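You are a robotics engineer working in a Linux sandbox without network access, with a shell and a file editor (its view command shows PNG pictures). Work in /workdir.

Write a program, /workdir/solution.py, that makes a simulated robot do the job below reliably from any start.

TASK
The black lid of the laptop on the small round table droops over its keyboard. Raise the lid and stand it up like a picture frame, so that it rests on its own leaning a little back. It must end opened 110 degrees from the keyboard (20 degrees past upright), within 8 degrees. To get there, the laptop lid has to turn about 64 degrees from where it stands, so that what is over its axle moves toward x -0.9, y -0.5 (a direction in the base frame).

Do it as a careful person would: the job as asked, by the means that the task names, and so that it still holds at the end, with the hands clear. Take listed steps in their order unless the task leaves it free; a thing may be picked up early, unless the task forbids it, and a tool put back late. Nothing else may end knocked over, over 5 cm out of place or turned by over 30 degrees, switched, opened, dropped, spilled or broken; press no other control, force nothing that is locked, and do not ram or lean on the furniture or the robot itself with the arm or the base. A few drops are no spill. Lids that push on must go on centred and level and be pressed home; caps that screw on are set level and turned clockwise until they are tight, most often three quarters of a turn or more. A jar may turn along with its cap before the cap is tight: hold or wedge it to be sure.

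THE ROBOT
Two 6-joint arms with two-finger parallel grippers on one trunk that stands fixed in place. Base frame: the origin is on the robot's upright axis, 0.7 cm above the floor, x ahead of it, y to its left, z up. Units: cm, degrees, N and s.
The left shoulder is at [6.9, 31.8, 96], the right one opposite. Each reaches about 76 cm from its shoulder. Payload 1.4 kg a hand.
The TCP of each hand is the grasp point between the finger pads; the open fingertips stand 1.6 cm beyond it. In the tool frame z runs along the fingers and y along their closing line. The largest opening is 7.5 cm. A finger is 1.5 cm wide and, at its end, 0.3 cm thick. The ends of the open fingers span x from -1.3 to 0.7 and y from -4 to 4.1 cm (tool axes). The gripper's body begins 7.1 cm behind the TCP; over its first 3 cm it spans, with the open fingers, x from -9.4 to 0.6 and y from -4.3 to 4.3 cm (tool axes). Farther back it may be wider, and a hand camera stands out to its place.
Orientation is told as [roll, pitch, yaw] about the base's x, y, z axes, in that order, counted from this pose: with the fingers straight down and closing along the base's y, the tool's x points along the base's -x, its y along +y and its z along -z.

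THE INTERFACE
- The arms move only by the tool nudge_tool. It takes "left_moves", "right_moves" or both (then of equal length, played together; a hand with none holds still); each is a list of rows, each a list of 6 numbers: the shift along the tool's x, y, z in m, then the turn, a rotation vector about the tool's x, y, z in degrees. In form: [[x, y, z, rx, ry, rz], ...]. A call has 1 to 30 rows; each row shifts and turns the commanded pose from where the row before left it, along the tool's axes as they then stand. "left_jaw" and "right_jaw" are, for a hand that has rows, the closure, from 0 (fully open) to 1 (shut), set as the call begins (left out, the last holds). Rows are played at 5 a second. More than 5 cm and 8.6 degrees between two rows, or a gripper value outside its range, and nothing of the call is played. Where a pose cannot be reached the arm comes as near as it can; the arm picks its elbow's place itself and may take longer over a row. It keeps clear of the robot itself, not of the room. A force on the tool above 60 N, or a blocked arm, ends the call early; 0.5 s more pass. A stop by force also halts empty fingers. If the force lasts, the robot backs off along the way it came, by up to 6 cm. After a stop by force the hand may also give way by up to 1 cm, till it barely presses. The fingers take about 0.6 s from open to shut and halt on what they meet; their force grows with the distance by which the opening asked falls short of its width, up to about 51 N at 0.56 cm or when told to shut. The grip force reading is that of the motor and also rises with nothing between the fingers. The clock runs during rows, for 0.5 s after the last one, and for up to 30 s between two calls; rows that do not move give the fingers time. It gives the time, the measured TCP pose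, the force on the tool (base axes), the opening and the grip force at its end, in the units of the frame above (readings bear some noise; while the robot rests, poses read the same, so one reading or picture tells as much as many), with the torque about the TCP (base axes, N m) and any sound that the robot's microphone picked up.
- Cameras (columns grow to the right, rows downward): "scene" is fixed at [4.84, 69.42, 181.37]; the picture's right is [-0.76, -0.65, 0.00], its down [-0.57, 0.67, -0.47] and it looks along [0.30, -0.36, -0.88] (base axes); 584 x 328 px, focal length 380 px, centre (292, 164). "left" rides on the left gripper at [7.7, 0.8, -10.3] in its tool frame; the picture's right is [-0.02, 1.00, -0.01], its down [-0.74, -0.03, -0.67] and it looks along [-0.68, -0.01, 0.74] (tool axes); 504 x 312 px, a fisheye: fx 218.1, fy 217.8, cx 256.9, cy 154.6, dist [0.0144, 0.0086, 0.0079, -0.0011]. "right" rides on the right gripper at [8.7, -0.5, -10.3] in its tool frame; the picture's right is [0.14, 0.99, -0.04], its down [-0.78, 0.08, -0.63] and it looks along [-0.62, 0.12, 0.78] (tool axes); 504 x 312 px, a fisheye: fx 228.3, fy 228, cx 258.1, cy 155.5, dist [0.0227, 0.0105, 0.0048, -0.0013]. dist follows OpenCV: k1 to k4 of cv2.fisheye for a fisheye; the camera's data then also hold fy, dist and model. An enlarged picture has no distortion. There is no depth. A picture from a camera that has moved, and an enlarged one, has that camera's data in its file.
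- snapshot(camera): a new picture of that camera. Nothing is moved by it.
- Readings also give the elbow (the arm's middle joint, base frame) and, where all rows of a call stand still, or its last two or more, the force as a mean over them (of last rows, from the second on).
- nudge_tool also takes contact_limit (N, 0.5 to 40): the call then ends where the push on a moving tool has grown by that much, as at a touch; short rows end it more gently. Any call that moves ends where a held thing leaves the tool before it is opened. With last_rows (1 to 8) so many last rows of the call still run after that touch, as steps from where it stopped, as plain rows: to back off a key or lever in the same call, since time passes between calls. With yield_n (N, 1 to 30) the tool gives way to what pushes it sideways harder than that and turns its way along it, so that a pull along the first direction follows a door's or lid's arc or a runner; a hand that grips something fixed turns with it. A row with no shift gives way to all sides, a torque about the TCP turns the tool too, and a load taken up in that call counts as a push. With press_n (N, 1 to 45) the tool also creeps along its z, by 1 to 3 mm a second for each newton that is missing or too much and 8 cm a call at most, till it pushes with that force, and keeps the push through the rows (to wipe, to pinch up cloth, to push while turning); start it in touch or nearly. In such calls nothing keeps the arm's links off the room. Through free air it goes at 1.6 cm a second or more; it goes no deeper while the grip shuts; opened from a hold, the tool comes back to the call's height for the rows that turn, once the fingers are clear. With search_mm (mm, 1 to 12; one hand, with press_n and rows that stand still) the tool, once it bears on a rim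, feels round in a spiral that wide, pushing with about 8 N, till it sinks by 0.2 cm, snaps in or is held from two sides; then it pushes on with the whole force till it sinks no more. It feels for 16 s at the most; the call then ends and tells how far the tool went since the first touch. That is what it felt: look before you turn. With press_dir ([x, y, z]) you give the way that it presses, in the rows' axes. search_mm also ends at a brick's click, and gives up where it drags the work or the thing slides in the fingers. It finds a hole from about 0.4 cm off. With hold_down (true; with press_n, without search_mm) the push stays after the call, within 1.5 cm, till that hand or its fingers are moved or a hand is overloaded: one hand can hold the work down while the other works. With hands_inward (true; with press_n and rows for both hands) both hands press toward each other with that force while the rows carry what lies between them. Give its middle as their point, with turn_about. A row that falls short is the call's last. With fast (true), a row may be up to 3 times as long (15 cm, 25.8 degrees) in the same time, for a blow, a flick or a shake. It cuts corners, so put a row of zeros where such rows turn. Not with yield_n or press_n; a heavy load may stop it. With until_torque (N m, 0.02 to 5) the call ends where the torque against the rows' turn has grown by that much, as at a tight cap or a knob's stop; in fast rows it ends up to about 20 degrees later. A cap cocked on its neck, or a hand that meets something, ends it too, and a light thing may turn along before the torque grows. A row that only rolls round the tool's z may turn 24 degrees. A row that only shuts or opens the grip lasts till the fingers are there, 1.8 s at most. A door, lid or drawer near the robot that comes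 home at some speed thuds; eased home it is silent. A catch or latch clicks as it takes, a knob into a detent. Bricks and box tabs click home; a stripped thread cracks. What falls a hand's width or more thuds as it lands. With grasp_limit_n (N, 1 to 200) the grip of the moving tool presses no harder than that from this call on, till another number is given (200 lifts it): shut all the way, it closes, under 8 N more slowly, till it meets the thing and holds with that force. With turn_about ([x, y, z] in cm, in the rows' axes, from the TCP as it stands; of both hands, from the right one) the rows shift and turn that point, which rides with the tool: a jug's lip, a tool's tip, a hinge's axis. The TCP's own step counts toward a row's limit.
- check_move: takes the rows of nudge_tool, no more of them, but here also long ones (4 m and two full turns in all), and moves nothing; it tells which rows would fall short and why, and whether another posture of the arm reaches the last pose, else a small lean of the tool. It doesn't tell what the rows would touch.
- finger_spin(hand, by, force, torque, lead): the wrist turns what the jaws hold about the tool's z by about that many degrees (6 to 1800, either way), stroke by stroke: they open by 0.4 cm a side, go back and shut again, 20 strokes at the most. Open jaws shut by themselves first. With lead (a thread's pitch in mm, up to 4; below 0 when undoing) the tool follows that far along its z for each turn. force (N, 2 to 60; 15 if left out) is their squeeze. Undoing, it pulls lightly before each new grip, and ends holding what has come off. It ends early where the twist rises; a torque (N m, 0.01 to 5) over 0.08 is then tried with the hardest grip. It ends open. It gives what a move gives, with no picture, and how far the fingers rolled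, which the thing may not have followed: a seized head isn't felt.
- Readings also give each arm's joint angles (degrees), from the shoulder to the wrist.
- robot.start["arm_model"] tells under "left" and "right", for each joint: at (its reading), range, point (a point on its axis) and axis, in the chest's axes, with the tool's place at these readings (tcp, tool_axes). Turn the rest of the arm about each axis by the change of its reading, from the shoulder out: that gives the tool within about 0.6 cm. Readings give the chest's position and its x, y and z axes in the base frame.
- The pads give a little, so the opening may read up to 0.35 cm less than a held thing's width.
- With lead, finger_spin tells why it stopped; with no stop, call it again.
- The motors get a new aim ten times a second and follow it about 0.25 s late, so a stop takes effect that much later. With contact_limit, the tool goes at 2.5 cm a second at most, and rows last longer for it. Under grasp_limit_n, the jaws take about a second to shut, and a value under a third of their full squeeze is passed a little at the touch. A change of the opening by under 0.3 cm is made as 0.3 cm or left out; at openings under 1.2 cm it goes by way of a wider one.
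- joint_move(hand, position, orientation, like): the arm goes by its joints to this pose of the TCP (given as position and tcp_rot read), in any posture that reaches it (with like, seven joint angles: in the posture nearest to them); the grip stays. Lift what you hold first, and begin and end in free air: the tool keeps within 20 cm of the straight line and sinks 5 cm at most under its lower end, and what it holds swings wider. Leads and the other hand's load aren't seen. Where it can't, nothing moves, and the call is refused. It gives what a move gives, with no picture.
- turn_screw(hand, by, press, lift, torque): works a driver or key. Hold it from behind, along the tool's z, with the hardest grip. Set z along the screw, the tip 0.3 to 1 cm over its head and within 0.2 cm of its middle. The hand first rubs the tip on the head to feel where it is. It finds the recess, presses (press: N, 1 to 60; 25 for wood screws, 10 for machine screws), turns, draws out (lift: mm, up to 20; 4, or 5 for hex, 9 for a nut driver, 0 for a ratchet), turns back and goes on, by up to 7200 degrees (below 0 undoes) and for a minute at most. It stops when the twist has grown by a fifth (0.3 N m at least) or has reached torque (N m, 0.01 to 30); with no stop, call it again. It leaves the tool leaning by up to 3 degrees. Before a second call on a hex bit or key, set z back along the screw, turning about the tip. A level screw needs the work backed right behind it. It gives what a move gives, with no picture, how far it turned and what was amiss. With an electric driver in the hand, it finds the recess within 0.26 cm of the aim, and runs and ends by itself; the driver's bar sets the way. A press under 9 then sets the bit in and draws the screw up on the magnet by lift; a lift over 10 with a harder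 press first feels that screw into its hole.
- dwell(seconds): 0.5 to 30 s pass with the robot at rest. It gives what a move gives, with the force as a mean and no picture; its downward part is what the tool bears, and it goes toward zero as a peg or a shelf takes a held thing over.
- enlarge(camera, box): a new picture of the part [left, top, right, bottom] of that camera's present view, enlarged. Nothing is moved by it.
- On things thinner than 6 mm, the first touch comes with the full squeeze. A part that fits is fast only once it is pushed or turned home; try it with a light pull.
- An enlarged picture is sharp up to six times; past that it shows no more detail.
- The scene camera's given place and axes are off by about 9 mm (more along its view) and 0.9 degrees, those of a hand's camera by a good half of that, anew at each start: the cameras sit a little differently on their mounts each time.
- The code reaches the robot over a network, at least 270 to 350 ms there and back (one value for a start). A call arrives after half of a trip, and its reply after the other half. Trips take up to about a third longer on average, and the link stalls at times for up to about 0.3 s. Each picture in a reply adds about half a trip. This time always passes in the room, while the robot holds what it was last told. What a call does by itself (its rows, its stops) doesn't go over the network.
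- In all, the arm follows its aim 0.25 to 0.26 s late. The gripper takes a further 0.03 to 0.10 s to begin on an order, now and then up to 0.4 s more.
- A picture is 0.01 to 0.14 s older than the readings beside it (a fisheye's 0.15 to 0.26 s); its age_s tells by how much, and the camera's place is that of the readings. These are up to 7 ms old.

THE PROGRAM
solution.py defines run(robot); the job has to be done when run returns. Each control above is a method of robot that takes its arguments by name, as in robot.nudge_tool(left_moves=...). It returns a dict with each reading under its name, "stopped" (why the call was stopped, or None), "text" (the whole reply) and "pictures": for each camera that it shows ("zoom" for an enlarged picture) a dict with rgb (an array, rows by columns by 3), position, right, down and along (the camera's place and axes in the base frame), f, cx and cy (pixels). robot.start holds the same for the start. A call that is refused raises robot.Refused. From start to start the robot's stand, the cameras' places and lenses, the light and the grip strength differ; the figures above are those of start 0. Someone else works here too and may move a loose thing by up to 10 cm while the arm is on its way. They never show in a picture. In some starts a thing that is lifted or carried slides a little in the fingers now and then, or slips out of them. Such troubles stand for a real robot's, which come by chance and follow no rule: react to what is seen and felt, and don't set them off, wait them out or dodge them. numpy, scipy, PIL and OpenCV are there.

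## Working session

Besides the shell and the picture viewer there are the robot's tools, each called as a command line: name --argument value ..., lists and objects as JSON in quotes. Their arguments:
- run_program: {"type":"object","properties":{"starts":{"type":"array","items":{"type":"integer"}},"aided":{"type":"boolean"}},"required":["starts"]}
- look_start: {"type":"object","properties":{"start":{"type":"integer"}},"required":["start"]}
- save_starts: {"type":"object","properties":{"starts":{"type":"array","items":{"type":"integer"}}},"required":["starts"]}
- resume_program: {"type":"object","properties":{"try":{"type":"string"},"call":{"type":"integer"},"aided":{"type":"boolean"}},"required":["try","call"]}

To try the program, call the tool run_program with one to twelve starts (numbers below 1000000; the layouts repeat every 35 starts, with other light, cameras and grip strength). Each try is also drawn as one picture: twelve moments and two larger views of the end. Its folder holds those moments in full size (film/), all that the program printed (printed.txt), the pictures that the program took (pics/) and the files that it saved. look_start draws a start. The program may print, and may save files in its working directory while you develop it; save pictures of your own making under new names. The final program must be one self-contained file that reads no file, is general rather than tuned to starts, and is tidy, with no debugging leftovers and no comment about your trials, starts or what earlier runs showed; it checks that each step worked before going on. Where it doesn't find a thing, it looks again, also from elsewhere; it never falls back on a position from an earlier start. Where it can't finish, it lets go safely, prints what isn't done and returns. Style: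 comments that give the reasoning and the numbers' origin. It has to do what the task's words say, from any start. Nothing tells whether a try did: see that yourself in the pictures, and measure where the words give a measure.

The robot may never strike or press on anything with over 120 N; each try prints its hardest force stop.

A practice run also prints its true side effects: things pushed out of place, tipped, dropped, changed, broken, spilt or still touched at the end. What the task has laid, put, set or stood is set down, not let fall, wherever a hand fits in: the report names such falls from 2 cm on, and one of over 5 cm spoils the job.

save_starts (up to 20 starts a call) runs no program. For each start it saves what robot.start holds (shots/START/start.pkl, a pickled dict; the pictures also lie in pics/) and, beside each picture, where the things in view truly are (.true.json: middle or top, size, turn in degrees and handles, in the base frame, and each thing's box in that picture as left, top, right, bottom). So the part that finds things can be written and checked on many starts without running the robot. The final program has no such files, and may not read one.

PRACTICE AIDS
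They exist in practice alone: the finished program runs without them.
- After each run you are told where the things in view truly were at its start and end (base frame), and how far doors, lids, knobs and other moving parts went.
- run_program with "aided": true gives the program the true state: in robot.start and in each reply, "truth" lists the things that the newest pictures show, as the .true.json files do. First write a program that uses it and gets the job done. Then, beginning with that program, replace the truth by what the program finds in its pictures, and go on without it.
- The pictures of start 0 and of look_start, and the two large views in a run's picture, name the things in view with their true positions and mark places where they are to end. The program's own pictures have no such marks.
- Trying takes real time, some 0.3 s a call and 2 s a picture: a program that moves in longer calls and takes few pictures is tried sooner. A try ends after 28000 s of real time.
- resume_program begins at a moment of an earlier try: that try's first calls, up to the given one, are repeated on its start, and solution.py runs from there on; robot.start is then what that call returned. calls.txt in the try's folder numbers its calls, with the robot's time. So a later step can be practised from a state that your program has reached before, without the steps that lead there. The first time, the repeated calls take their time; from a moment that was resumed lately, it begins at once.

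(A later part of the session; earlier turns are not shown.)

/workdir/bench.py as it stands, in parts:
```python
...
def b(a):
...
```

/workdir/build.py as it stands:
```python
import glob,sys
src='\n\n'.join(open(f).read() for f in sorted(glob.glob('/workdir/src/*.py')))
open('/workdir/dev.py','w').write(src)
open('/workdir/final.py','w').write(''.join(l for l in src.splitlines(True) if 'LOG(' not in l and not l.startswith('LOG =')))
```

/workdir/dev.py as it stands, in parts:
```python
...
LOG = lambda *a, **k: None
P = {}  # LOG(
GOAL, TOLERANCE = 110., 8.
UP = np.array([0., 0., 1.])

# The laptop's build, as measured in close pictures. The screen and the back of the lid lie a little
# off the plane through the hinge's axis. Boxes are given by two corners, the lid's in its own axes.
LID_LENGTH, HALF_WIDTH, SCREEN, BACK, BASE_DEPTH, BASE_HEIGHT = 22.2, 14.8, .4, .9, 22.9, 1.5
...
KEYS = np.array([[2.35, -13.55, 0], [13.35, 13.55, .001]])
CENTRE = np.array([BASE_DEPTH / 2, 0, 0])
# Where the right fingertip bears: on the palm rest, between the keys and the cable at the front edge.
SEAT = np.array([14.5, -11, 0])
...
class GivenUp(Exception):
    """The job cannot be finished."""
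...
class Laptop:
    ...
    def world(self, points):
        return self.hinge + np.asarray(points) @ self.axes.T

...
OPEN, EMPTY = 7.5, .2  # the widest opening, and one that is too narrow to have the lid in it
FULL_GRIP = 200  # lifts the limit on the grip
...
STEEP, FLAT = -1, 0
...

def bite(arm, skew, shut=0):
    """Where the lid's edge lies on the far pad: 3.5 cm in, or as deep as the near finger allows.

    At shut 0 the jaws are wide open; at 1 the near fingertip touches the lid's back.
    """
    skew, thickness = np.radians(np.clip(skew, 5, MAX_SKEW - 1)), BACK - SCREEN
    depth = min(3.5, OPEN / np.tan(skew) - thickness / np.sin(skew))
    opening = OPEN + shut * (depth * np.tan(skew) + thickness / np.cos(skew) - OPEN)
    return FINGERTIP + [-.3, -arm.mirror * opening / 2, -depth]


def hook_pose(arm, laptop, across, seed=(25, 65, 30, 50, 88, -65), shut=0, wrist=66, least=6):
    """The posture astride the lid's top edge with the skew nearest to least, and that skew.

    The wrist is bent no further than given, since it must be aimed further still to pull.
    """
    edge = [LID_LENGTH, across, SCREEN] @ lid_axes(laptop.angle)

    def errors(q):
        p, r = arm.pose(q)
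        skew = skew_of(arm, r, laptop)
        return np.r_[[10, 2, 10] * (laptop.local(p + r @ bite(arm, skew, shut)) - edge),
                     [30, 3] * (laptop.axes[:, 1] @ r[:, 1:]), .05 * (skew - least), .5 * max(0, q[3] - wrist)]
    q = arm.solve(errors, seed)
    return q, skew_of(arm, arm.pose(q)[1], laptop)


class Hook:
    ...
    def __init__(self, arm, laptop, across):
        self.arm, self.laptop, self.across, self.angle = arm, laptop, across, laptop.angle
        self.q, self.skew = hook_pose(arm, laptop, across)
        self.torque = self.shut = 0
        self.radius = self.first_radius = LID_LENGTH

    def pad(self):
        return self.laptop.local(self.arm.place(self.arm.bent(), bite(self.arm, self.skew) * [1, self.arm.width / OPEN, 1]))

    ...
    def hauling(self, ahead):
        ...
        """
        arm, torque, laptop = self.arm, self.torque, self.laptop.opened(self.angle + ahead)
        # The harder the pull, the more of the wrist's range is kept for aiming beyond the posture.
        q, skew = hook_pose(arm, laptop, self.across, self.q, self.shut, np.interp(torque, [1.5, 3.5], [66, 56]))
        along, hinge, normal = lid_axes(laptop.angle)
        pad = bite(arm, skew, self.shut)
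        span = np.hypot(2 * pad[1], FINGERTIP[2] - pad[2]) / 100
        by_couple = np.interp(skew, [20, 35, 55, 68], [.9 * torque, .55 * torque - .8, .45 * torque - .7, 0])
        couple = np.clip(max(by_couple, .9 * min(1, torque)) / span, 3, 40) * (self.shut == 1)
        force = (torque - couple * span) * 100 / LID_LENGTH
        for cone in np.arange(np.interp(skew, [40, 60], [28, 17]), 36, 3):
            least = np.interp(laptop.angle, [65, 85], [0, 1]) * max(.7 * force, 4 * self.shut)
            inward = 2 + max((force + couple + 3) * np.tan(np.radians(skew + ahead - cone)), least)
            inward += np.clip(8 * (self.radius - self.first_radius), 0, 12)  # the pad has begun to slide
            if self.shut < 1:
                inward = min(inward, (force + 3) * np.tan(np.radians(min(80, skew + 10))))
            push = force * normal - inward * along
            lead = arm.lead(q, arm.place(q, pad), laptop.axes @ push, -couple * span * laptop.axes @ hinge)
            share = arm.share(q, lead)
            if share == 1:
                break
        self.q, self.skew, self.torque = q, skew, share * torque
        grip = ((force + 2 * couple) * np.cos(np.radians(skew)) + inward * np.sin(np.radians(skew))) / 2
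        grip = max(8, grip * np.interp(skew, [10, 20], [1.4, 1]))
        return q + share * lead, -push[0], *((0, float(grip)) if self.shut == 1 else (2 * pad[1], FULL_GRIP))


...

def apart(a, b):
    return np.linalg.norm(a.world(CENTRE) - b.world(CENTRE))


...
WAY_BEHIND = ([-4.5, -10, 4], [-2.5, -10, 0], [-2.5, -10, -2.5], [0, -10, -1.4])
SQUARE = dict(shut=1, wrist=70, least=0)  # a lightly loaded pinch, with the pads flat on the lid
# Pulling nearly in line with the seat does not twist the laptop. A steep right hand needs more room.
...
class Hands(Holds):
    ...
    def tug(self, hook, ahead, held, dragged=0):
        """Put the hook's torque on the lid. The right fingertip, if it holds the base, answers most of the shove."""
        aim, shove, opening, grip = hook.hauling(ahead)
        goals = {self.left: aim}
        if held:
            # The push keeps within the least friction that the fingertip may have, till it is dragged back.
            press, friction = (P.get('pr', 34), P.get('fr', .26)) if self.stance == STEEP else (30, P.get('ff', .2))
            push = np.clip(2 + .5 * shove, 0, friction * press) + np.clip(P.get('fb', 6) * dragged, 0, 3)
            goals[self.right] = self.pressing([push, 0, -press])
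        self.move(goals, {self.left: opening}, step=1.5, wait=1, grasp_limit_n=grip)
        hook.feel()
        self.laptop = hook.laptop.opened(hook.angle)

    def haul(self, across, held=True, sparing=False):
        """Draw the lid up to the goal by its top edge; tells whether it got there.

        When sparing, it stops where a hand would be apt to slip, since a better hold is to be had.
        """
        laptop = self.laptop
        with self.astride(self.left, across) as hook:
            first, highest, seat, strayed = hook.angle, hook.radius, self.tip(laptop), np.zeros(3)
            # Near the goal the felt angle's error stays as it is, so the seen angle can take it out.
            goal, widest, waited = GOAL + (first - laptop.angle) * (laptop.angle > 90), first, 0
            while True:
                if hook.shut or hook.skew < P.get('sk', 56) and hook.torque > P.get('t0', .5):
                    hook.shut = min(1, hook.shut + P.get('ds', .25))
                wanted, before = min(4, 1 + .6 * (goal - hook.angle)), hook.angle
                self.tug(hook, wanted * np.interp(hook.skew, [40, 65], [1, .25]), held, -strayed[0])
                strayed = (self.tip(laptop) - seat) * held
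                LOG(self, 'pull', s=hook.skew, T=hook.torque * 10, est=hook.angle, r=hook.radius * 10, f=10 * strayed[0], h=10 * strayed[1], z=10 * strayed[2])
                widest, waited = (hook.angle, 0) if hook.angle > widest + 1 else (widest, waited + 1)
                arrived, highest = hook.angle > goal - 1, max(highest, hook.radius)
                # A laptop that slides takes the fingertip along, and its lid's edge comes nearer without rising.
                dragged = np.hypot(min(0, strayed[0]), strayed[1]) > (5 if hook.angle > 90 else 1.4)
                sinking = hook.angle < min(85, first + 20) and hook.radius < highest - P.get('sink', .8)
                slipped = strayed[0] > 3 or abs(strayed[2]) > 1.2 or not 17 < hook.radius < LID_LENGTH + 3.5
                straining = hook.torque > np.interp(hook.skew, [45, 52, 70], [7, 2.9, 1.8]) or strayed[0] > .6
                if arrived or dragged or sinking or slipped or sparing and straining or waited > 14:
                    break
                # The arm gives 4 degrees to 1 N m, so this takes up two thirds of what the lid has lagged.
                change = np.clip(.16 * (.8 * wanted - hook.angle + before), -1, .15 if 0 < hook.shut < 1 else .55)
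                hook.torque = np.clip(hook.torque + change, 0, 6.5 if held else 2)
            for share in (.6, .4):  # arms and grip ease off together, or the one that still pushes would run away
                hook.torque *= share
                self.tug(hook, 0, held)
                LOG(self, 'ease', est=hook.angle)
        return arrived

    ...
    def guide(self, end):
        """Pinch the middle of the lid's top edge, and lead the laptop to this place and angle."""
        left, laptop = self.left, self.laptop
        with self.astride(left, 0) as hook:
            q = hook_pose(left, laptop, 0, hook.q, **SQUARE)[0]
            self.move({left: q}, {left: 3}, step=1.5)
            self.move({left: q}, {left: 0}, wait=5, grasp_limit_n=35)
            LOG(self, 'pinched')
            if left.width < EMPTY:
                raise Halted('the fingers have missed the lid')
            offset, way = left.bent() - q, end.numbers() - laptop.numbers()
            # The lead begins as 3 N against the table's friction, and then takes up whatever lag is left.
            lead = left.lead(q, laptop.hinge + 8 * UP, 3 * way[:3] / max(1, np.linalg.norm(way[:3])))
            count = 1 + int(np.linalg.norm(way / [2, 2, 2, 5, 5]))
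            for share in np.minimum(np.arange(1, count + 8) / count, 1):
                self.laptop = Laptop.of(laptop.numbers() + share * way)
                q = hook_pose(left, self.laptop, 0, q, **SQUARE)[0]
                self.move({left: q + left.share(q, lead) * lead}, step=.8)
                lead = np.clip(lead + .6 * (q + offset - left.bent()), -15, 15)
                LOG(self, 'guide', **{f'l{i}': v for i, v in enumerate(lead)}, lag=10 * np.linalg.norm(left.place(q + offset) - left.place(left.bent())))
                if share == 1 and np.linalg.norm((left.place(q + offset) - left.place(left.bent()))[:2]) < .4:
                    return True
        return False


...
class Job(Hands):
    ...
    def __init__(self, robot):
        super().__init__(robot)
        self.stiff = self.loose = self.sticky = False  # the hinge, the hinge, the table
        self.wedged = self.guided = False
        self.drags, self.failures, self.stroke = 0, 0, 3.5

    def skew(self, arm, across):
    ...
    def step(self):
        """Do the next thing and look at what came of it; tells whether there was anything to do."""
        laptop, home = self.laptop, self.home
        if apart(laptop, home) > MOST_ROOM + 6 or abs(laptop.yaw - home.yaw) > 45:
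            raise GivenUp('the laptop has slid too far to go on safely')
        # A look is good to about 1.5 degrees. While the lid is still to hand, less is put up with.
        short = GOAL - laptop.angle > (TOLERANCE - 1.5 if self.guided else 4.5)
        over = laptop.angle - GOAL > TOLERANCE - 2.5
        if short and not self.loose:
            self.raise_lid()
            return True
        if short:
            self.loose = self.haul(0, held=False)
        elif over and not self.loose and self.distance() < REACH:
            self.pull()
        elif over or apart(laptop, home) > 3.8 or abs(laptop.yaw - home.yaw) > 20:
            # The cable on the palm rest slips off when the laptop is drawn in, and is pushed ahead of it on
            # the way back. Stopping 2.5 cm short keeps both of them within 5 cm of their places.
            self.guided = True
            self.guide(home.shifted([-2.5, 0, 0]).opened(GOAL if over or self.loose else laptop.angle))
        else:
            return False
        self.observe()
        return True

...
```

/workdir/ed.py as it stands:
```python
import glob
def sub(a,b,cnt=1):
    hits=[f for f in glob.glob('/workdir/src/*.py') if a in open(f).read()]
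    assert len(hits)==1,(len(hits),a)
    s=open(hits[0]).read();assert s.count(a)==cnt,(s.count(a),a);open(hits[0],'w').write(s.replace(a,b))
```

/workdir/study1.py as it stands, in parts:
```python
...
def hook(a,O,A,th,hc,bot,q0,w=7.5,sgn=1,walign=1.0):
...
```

```bash
cd /workdir && cp -r src src_v4_staged && cat > /tmp/e.py <<'EOF'
from ed import sub
sub("P = {}  # LOG(\n","")
sub("""            # The push keeps within the least friction that the fingertip may have, till it is dragged back.
            press, friction = (P.get('pr', 34), P.get('fr', .26)) if self.stance == STEEP else (30, P.get('ff', .2))
            push = np.clip(2 + .5 * shove, 0, friction * press) + np.clip(P.get('fb', 6) * dragged, 0, 3)
""","""            # The push keeps within the least friction that the fingertip may have, till it is dragged back.
            press, friction = (34, .26) if self.stance == STEEP else (30, .2)
            push = np.clip(2 + .5 * shove, 0, friction * press) + np.clip(6 * dragged, 0, 3)
""")
sub("""            # Near the goal the felt angle's error stays as it is, so the seen angle can take it out.
            goal, widest, waited = GOAL + (first - laptop.angle) * (laptop.angle > 90), first, 0
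            while True:
                if hook.shut or hook.skew < P.get('sk', 56) and hook.torque > P.get('t0', .5):
                    hook.shut = min(1, hook.shut + P.get('ds', .25))
""","""            # The felt angle runs about 3 degrees ahead of the true one; near the goal the last look tells how far.
            goal, widest, waited = GOAL + (first - laptop.angle if laptop.angle > 90 else 3), first, 0
            while True:
                hook.shut |= hook.skew < 56 and hook.torque > .5  # a loose lid is simply drawn by the far finger
""")
sub("highest - P.get('sink', .8)","highest - 1.4")
sub("-1, .15 if 0 < hook.shut < 1 else .55)","-1, .55)")
sub("        self.torque = self.shut = 0\n","        self.torque, self.shut = 0, False\n")
sub("3, 40) * (self.shut == 1)","3, 40) * self.shut")
sub("            if self.shut < 1:","            if not self.shut:")
sub("*((0, float(grip)) if self.shut == 1 else (2 * pad[1], FULL_GRIP))","*((0, float(grip)) if self.shut else (OPEN, FULL_GRIP))")
sub('''def bite(arm, skew, shut=0):
    """Where the lid's edge lies on the far pad: 3.5 cm in, or as deep as the near finger allows.

    At shut 0 the jaws are wide open; at 1 the near fingertip touches the lid's back.
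    """''','''def bite(arm, skew, shut=False):
    """Where the lid's edge lies on the far pad: 3.5 cm in, or as deep as the near finger allows.

    The jaws are wide open, or shut till the near fingertip touches the lid's back.
    """''')
sub("    opening = OPEN + shut * (depth * np.tan(skew) + thickness / np.cos(skew) - OPEN)","    opening = depth * np.tan(skew) + thickness / np.cos(skew) if shut else OPEN")
sub("88, -65), shut=0,","88, -65), shut=False,")
sub("dict(shut=1,","dict(shut=True,")
sub("""            # The lead begins as 3 N against the table's friction, and then takes up whatever lag is left.
            lead = left.lead(q, laptop.hinge + 8 * UP, 3 * way[:3] / max(1, np.linalg.norm(way[:3])))
""","""            heading = way[:3] / max(1, np.linalg.norm(way[:3]))
            way[:3] += .7 * heading  # so much is lost in the play of the joints
            # The lead begins as 3 N against the table's friction, and then takes up whatever lag is left.
            lead = left.lead(q, laptop.hinge + 8 * UP, 3 * heading)
""")
sub("""        self.stiff = self.loose = self.sticky = False  # the hinge, the hinge, the table
        self.wedged = self.guided = False
        self.drags, self.failures, self.stroke = 0, 0, 3.5
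""","""        self.stiff = False  # the hinge has withstood a hand
        self.loose = False  # the lid rises without the base being held
        self.sticky = False  # the laptop tips rather than slides
        self.wedged = False
        self.drags = self.guides = self.failures = 0
        self.stroke = 3.5
""")
sub("""        # A look is good to about 1.5 degrees. While the lid is still to hand, less is put up with.
        short = GOAL - laptop.angle > (TOLERANCE - 1.5 if self.guided else 4.5)
        over = laptop.angle - GOAL > TOLERANCE - 2.5
""","""        # A look is good to about 1.5 degrees and 0.4 cm. Until it has been set right, less is put up with.
        short = GOAL - laptop.angle > (TOLERANCE - 1.5 if self.guides else 4.5)
        over = laptop.angle - GOAL > TOLERANCE - 2.5
        misplaced = max(apart(laptop, home), apart(laptop, home, PLUG)) > (3.7 if self.guides < 2 else 4.6)
""")
sub("""        elif over or apart(laptop, home) > 3.8 or abs(laptop.yaw - home.yaw) > 20:
""","""        elif over or misplaced:
            self.guides += 1
            if self.guides > 5:
                raise GivenUp('the laptop does not go where it is led')
""")
sub("""            self.guided = True
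""","")
sub("""def apart(a, b):
    return np.linalg.norm(a.world(CENTRE) - b.world(CENTRE))""","""def apart(a, b, point=CENTRE):
    return np.linalg.norm(a.world(point) - b.world(point))""")
sub("CENTRE = np.array([BASE_DEPTH / 2, 0, 0])\n","CENTRE, PLUG = np.array([[BASE_DEPTH / 2, 0, 0], [9, -HALF_WIDTH, 0]])\n")
EOF
PYTHONPATH=. python /tmp/e.py && python build.py && grep -n "P\b" dev.py | grep -v UP | head; cat try2.py; sed -n 1,40p bench.py
```

```text
184:    about the TCP, whose place is known better than its direction.
302:FULL_GRIP = 200  # lifts the limit on the grip
330:        """The TCP, the tool's axes as columns, and a point and the axis of each joint."""
461:FINGERTIP = np.array([0, 0, 1.6])
469:STEEP, FLAT = -1, 0
516:    return arm.reach(point, pointing(laptop, -20, 33, 90), seed, FINGERTIP, cm_per_degree=.02)
538:    return FINGERTIP + [-.3, -arm.mirror * opening / 2, -depth]
586:        span = np.hypot(2 * pad[1], FINGERTIP[2] - pad[2]) / 100
604:        return q + share * lead, -push[0], *((0, float(grip)) if self.shut else (OPEN, FULL_GRIP))
743:PULL_ACROSS = {FLAT: -8, STEEP: -4.5}
import os;os.environ['OMP_NUM_THREADS']='1';os.environ['OPENBLAS_NUM_THREADS']='1'
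import re,sys,io,contextlib,build,dev,multiprocessing as mp
from sim import *
def one(n,verbose=False,noise=0,P={},**kw):
    dev.P.update(P);kw.setdefault('err',0)
    s=Sim(n,**kw);rng=np.random.default_rng(n+77*kw.get('seed',0));e=rng.normal(size=5)*noise;rec=[];out=sys.stdout
    dev.find_table=lambda p:np.r_[(s.O+s.A@[1,6,0])[:2],74]
    def sight(j,arms,anew=False):
        b=s.d.body('base');R=b.xmat.reshape(3,3);x=e+rng.normal(size=5)*noise*[.5,.5,0,.7,.7]
        return dev.Laptop(np.r_[b.xpos[:2]*100,s.O[2]]+x[:3]*[.5,.5,.4],np.degrees(np.arctan2(R[1,0],R[0,0]))+.6*x[3],s.state()[0]+.6*x[4])
    dev.Watcher.sight=sight
    def log(j,tag,**k):
        if verbose and re.match(verbose,tag):print(tag,' '.join('%s %.0f'%x for x in k.items()),'w%.1f|'%(j.left.width),re.sub(r'\S*>table \[.*?\]@\[.*?\]|left|ight|\.(?=[ \]])'+('' if P.get('at') else r'|@\[.*?\]'),'',s.show()).replace('  ',' ').replace('  ',' ').replace('[ ','['),file=out)
    dev.LOG=log
    for nm in('wedge','drag','pull','guide','haul'):
        def wrap(j,*a,f=getattr(dev.Hands,nm),nm=nm,**k):
            if nm=='haul' and k.get('held',True): return f(j,*a,**k)
            t=nm[0].upper() if nm!='drag' else ('D' if k.get('held') else a[0].side[0].upper())+'%+.0f'%a[2]
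            try: return f(j,*a,**k)
            finally: rec.append(t+' %.0f(%.0f %.0f)%.0f'%s.state()[:4])
        setattr(dev.Hands,nm,wrap)
    buf=io.StringIO()
    with contextlib.redirect_stdout(buf): dev.run(s)
    msg=';'.join(dict.fromkeys(l.replace('A step was halted: ','').split('. The')[0] for l in buf.getvalue().splitlines() if not l.startswith('Done')))
    bad=' '.join(f'{k[0]}>{k[1]}:{v:.0f}'.replace('left','L').replace('right','R') for k,v in sorted(s.hits.items(),key=lambda x:-x[1]) if v>4 and(k[1] not in('lid','base','table') or not k[0][-2:] in('f0','f1','te','or')))[:70]
    th,x,y,yaw,tilt=s.state();ok=abs(th-110)<8 and np.hypot(x,y)<5 and abs(yaw)<30 and tilt<2
    return f"{'ok' if ok else 'FAIL'} {n},{kw.get('seed',0)} "+' '.join('%s%.2g'%(k[0],kw[k]) for k in('tau','pad','mut') if k in kw)+' |'+'|'.join(rec)+f'| tilt {s.maxtilt:.0f} {bad or ""} {msg}'.replace("'","")
def w(a):
    try: return str(a.get('P',''))+one(**a)
    except Exception as e:
        import traceback;return f'{a} EXC {traceback.format_exc()[-600:]}'
def R(n,seed,lo=.45,hi=4.8,**k):
    g=np.random.default_rng(n*100+seed);t=g.uniform(lo,hi);p=g.uniform(.35,.9);m=k.get('mut',.15*4.2**g.uniform());return dict(dict(n=n,seed=seed,err=1,noise=1,tau=t,pad=p,mut=m,mu=min(.5,m*g.uniform(.8,1.2)),fr=g.uniform(.8,1.8)),**k)
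if __name__=='__main__':
    A=eval(sys.argv[1])
    if isinstance(A,dict): print(one(verbose=sys.argv[2],**A))
    else:
        with mp.Pool(2,maxtasksperchild=1) as p:
            for r in p.imap(w,A):
                print(r,flush=True)
                if "EXC" in r: break
from try2 import *
import collections
def case(i):
    g=np.random.default_rng(i);B=i%3==0
    n=int(g.choice([0,7,9,19] if B else [1,4,5,8,10,11,12,17,18,23,24,33,34]));O,f,h,th=lidframe(things(n)['laptop lid'])
    d=g.uniform(16,20) if B else 11*(i%3==1);O=O-d*f-.15*d*h;th=th if B else g.uniform(55,64) if d else g.uniform(65,70)
    m=.15*4.2**g.uniform()
    return dict(n=n,seed=i,at=(O[0],O[1],dev.bearing(f),th),tau=g.uniform(2,4.1 if B else 4.8) if d else g.uniform(1,3),pad=g.uniform(.35,.9),mut=m,mu=min(.5,m*g.uniform(.8,1.2)),fr=g.uniform(.8,1.8))
def b(a):
    P,i=a;dev.P.clear();dev.P.update(P);k=case(i);s=Sim(**k);e=np.random.default_rng(i).normal(size=5)
    dev.find_table=lambda p:np.r_[s.O[:2],74];j=dev.Job(s)
    j.laptop=dev.Laptop(s.O+e[:3]*[.5,.5,.4],k['at'][2]+e[3],k['at'][3]+e[4]);j.home=j.laptop.shifted([11,0,0]);j.busy=True
    def sight(j,arms,anew=False):
        b=s.d.body('base');R=b.xmat.reshape(3,3);x=e+np.random.default_rng(i+5).normal(size=5)*[.7,.7,0,.7,.7]
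        return dev.Laptop(np.r_[b.xpos[:2]*100,s.O[2]]+x[:3]*[.5,.5,.4],np.degrees(np.arctan2(R[1,0],R[0,0]))+x[3],s.state()[0]+x[4])
    dev.Watcher.sight=sight
    if P.get('v'): dev.LOG=lambda j,tag,**k:print(tag,' '.join('%s %.0f'%x for x in k.items()),'w%.1f|'%(j.left.width),re.sub(r'\S*>table \[.*?\]@\[.*?\]|left|ight|\.(?=[ \]])'+('' if P.get('at') else r'|@\[.*?\]'),'',s.show()).replace('  ',' ').replace('  ',' ').replace('[ ','['))
    if P.get('h'):
        import inspect
        def mv(j,goals,*a,old=dev.Rig.move,**kw):
            s.hits={};q0={x:x.aim for x in goals};old(j,goals,*a,**kw);h={k:round(v) for k,v in s.hits.items() if v>4 and(k[1] not in('lid','base','table') or not k[0][-2:] in('f0','f1','te','or'))}
            if h: print([f.function for f in inspect.stack()[1:3]],h,[(x.side,q0[x].round(),q.round(),x.joints.round(),j.laptop.local(x.place(q0[x])).round(),j.laptop.local(x.place(q)).round()) for x,q in goals.items()][-1])
        dev.Rig.move=mv
    try:
        j.withdraw();j.pull(False)
    except dev.Halted as w: print(i,w) if P.get("b") else 0
    th,x,y,yaw,t=s.state();d=np.hypot(x,y)
    if P.get('b'):
        bad=' '.join(f'{k[0]}>{k[1]}:{v:.0f}'.replace('left','L').replace('right','R') for k,v in sorted(s.hits.items(),key=lambda x:-x[1]) if v>4 and(k[1] not in('lid','base','table') or not k[0][-2:] in('f0','f1','te','or')))[:70]
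        if bad or not(102<th<116 and d<5) or s.maxtilt>50: print(i,k['n'],'th0 %.0f t%.1f p%.2f m%.2f'%(k['at'][3],k['tau'],k['pad'],k['mut']),'%.0f(%.0f %.0f)%.0f'%s.state()[:4],'tilt %.0f'%s.maxtilt,bad,flush=True)
    return 'o' if th>95 and d<5 else 's' if d>1.5 else 'p' if th>k['at'][3]+10 else 'x'
if __name__=='__main__':
    I=eval(sys.argv[2]) if len(sys.argv)>2 else range(60)
    with mp.Pool(2) as p:
        for P in eval(sys.argv[1]):
            r=p.map(b,[(P,i) for i in I]);print(P,r.count('o'),' '.join(''.join(x for x,i in zip(r,I) if i%3==k) for k in range(3)),flush=True)
```

```bash
cd /workdir && sed -i 's/dev.P.update(P);kw/kw/' try2.py && sed -i 's/dev.P.clear();dev.P.update(P);//' bench.py && timeout 560 python try2.py "[R(n,0) for n in (0,1,3,4,5,7,8,9,10,11,12,13,16,18,19,21)]" | cut -c1-200; cp wrap.py solution.py
```

```text
ok 0,0 t3.2 p0.5 m0.16 |L+0 46(-4 -0)0|L-0 46(-13 -1)1|L-0 46(-17 -1)1|P 47(-19 -1)3|P 48(-22 -1)4|P 109(-24 -1)5|G 109(-3 -0)0| tilt 1  
ok 1,0 t4.1 p0.68 m0.23 |W 63(-0 -0)-1|D+2 63(-7 -0)3|D-4 63(-13 -1)1|P 112(-14 -0)3|G 112(-3 -0)-2|G 112(-4 -1)-4| tilt 4  
ok 3,0 t3.4 p0.66 m0.26 |W 60(0 -0)0|D+0 60(-7 -1)5|P 63(-7 -1)7|D-4 63(-11 -1)2|P 112(-11 -1)3|G 112(-0 0)0| tilt 0  
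ok 4,0 t1.3 p0.69 m0.61 |W 70(-0 -0)-0|P 113(-0 0)-0| tilt 0  
ok 5,0 t2.9 p0.82 m0.38 |W 68(-0 -0)-1|P 114(-0 -0)-1| tilt 0  
ok 7,0 t1.6 p0.49 m0.57 |L+0 46(-4 -0)-2|L+0 47(-11 -1)-2|L+1 47(-17 -0)-2|P 113(-17 -0)-1|G 108(-5 1)-1|G 106(-3 0)-1| tilt 2  
ok 8,0 t1.9 p0.36 m0.29 |W 71(-0 -0)-0|P 75(0 0)0|P 75(0 0)0|P 76(0 0)0|P 76(0 0)0|P 77(0 0)1|P 121(0 0)1|G 115(1 0)0|P 115(1 0)0| tilt 0  
ok 9,0 t0.47 p0.37 m0.55 |L+0 76(0 0)0|H 112(0 0)0| tilt 0  
ok 10,0 t2.7 p0.68 m0.29 |W 61(-1 -0)-1|P 62(-1 0)-1|D-2 62(-11 -1)1|P 115(-11 -1)2|G 115(-3 -1)-1| tilt 6  
ok 11,0 t1.3 p0.47 m0.43 |W 70(-0 -0)-0|P 120(-0 -0)-0|G 111(-0 -0)-0|P 111(-0 -0)-0| tilt 0  
ok 12,0 t3 p0.4 m0.4 |W 62(-0 -0)-0|D+0 62(-7 -1)3|D-4 62(-12 -2)2|P 112(-11 -2)2|G 112(-2 0)-0| tilt 4  
ok 13,0 t4.4 p0.4 m0.55 |W 60(0 -0)-0|D-2 60(-0 -0)-0|P 60(-0 -0)-0|P 61(-0 -0)-0|D-2 61(-1 -0)-0|D-2 61(-2 -0)-0|D-2 61(-5 -0)0|P 110(-4 -0)0|G 110(-3 -0)1| tilt 1  
ok 16,0 t1.9 p0.9 m0.22 |W 63(-0 0)-1|P 64(-0 0)-1|D-2 64(-11 -1)3|P 113(-11 -1)3|G 113(-3 -0)1| tilt 4  
ok 18,0 t2.8 p0.62 m0.32 |W 68(-0 0)-1|P 70(-0 0)-1|D-4 70(-10 -1)1|P 111(-10 -1)1|G 111(-3 1)0| tilt 3  
ok 19,0 t1.4 p0.71 m0.37 |L+0 47(-4 -0)0|L+0 47(-12 -1)-0|L+0 47(-18 -1)-0|P 113(-18 -1)-0|G 113(-2 1)-0| tilt 3 Rcam>lid:6 
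ok 21,0 t1.8 p0.87 m0.22 |W 67(0 0)0|P 114(0 0)0| tilt 0  
```

```bash
cd /workdir && python - <<'EOF'
from ed import sub
sub("runs about 3 degrees ahead","runs 2 to 3 degrees ahead")
sub("if laptop.angle > 90 else 3)","if laptop.angle > 90 else 2)")
EOF
python build.py; cp wrap.py solution.py
```

```text
(no output)
```

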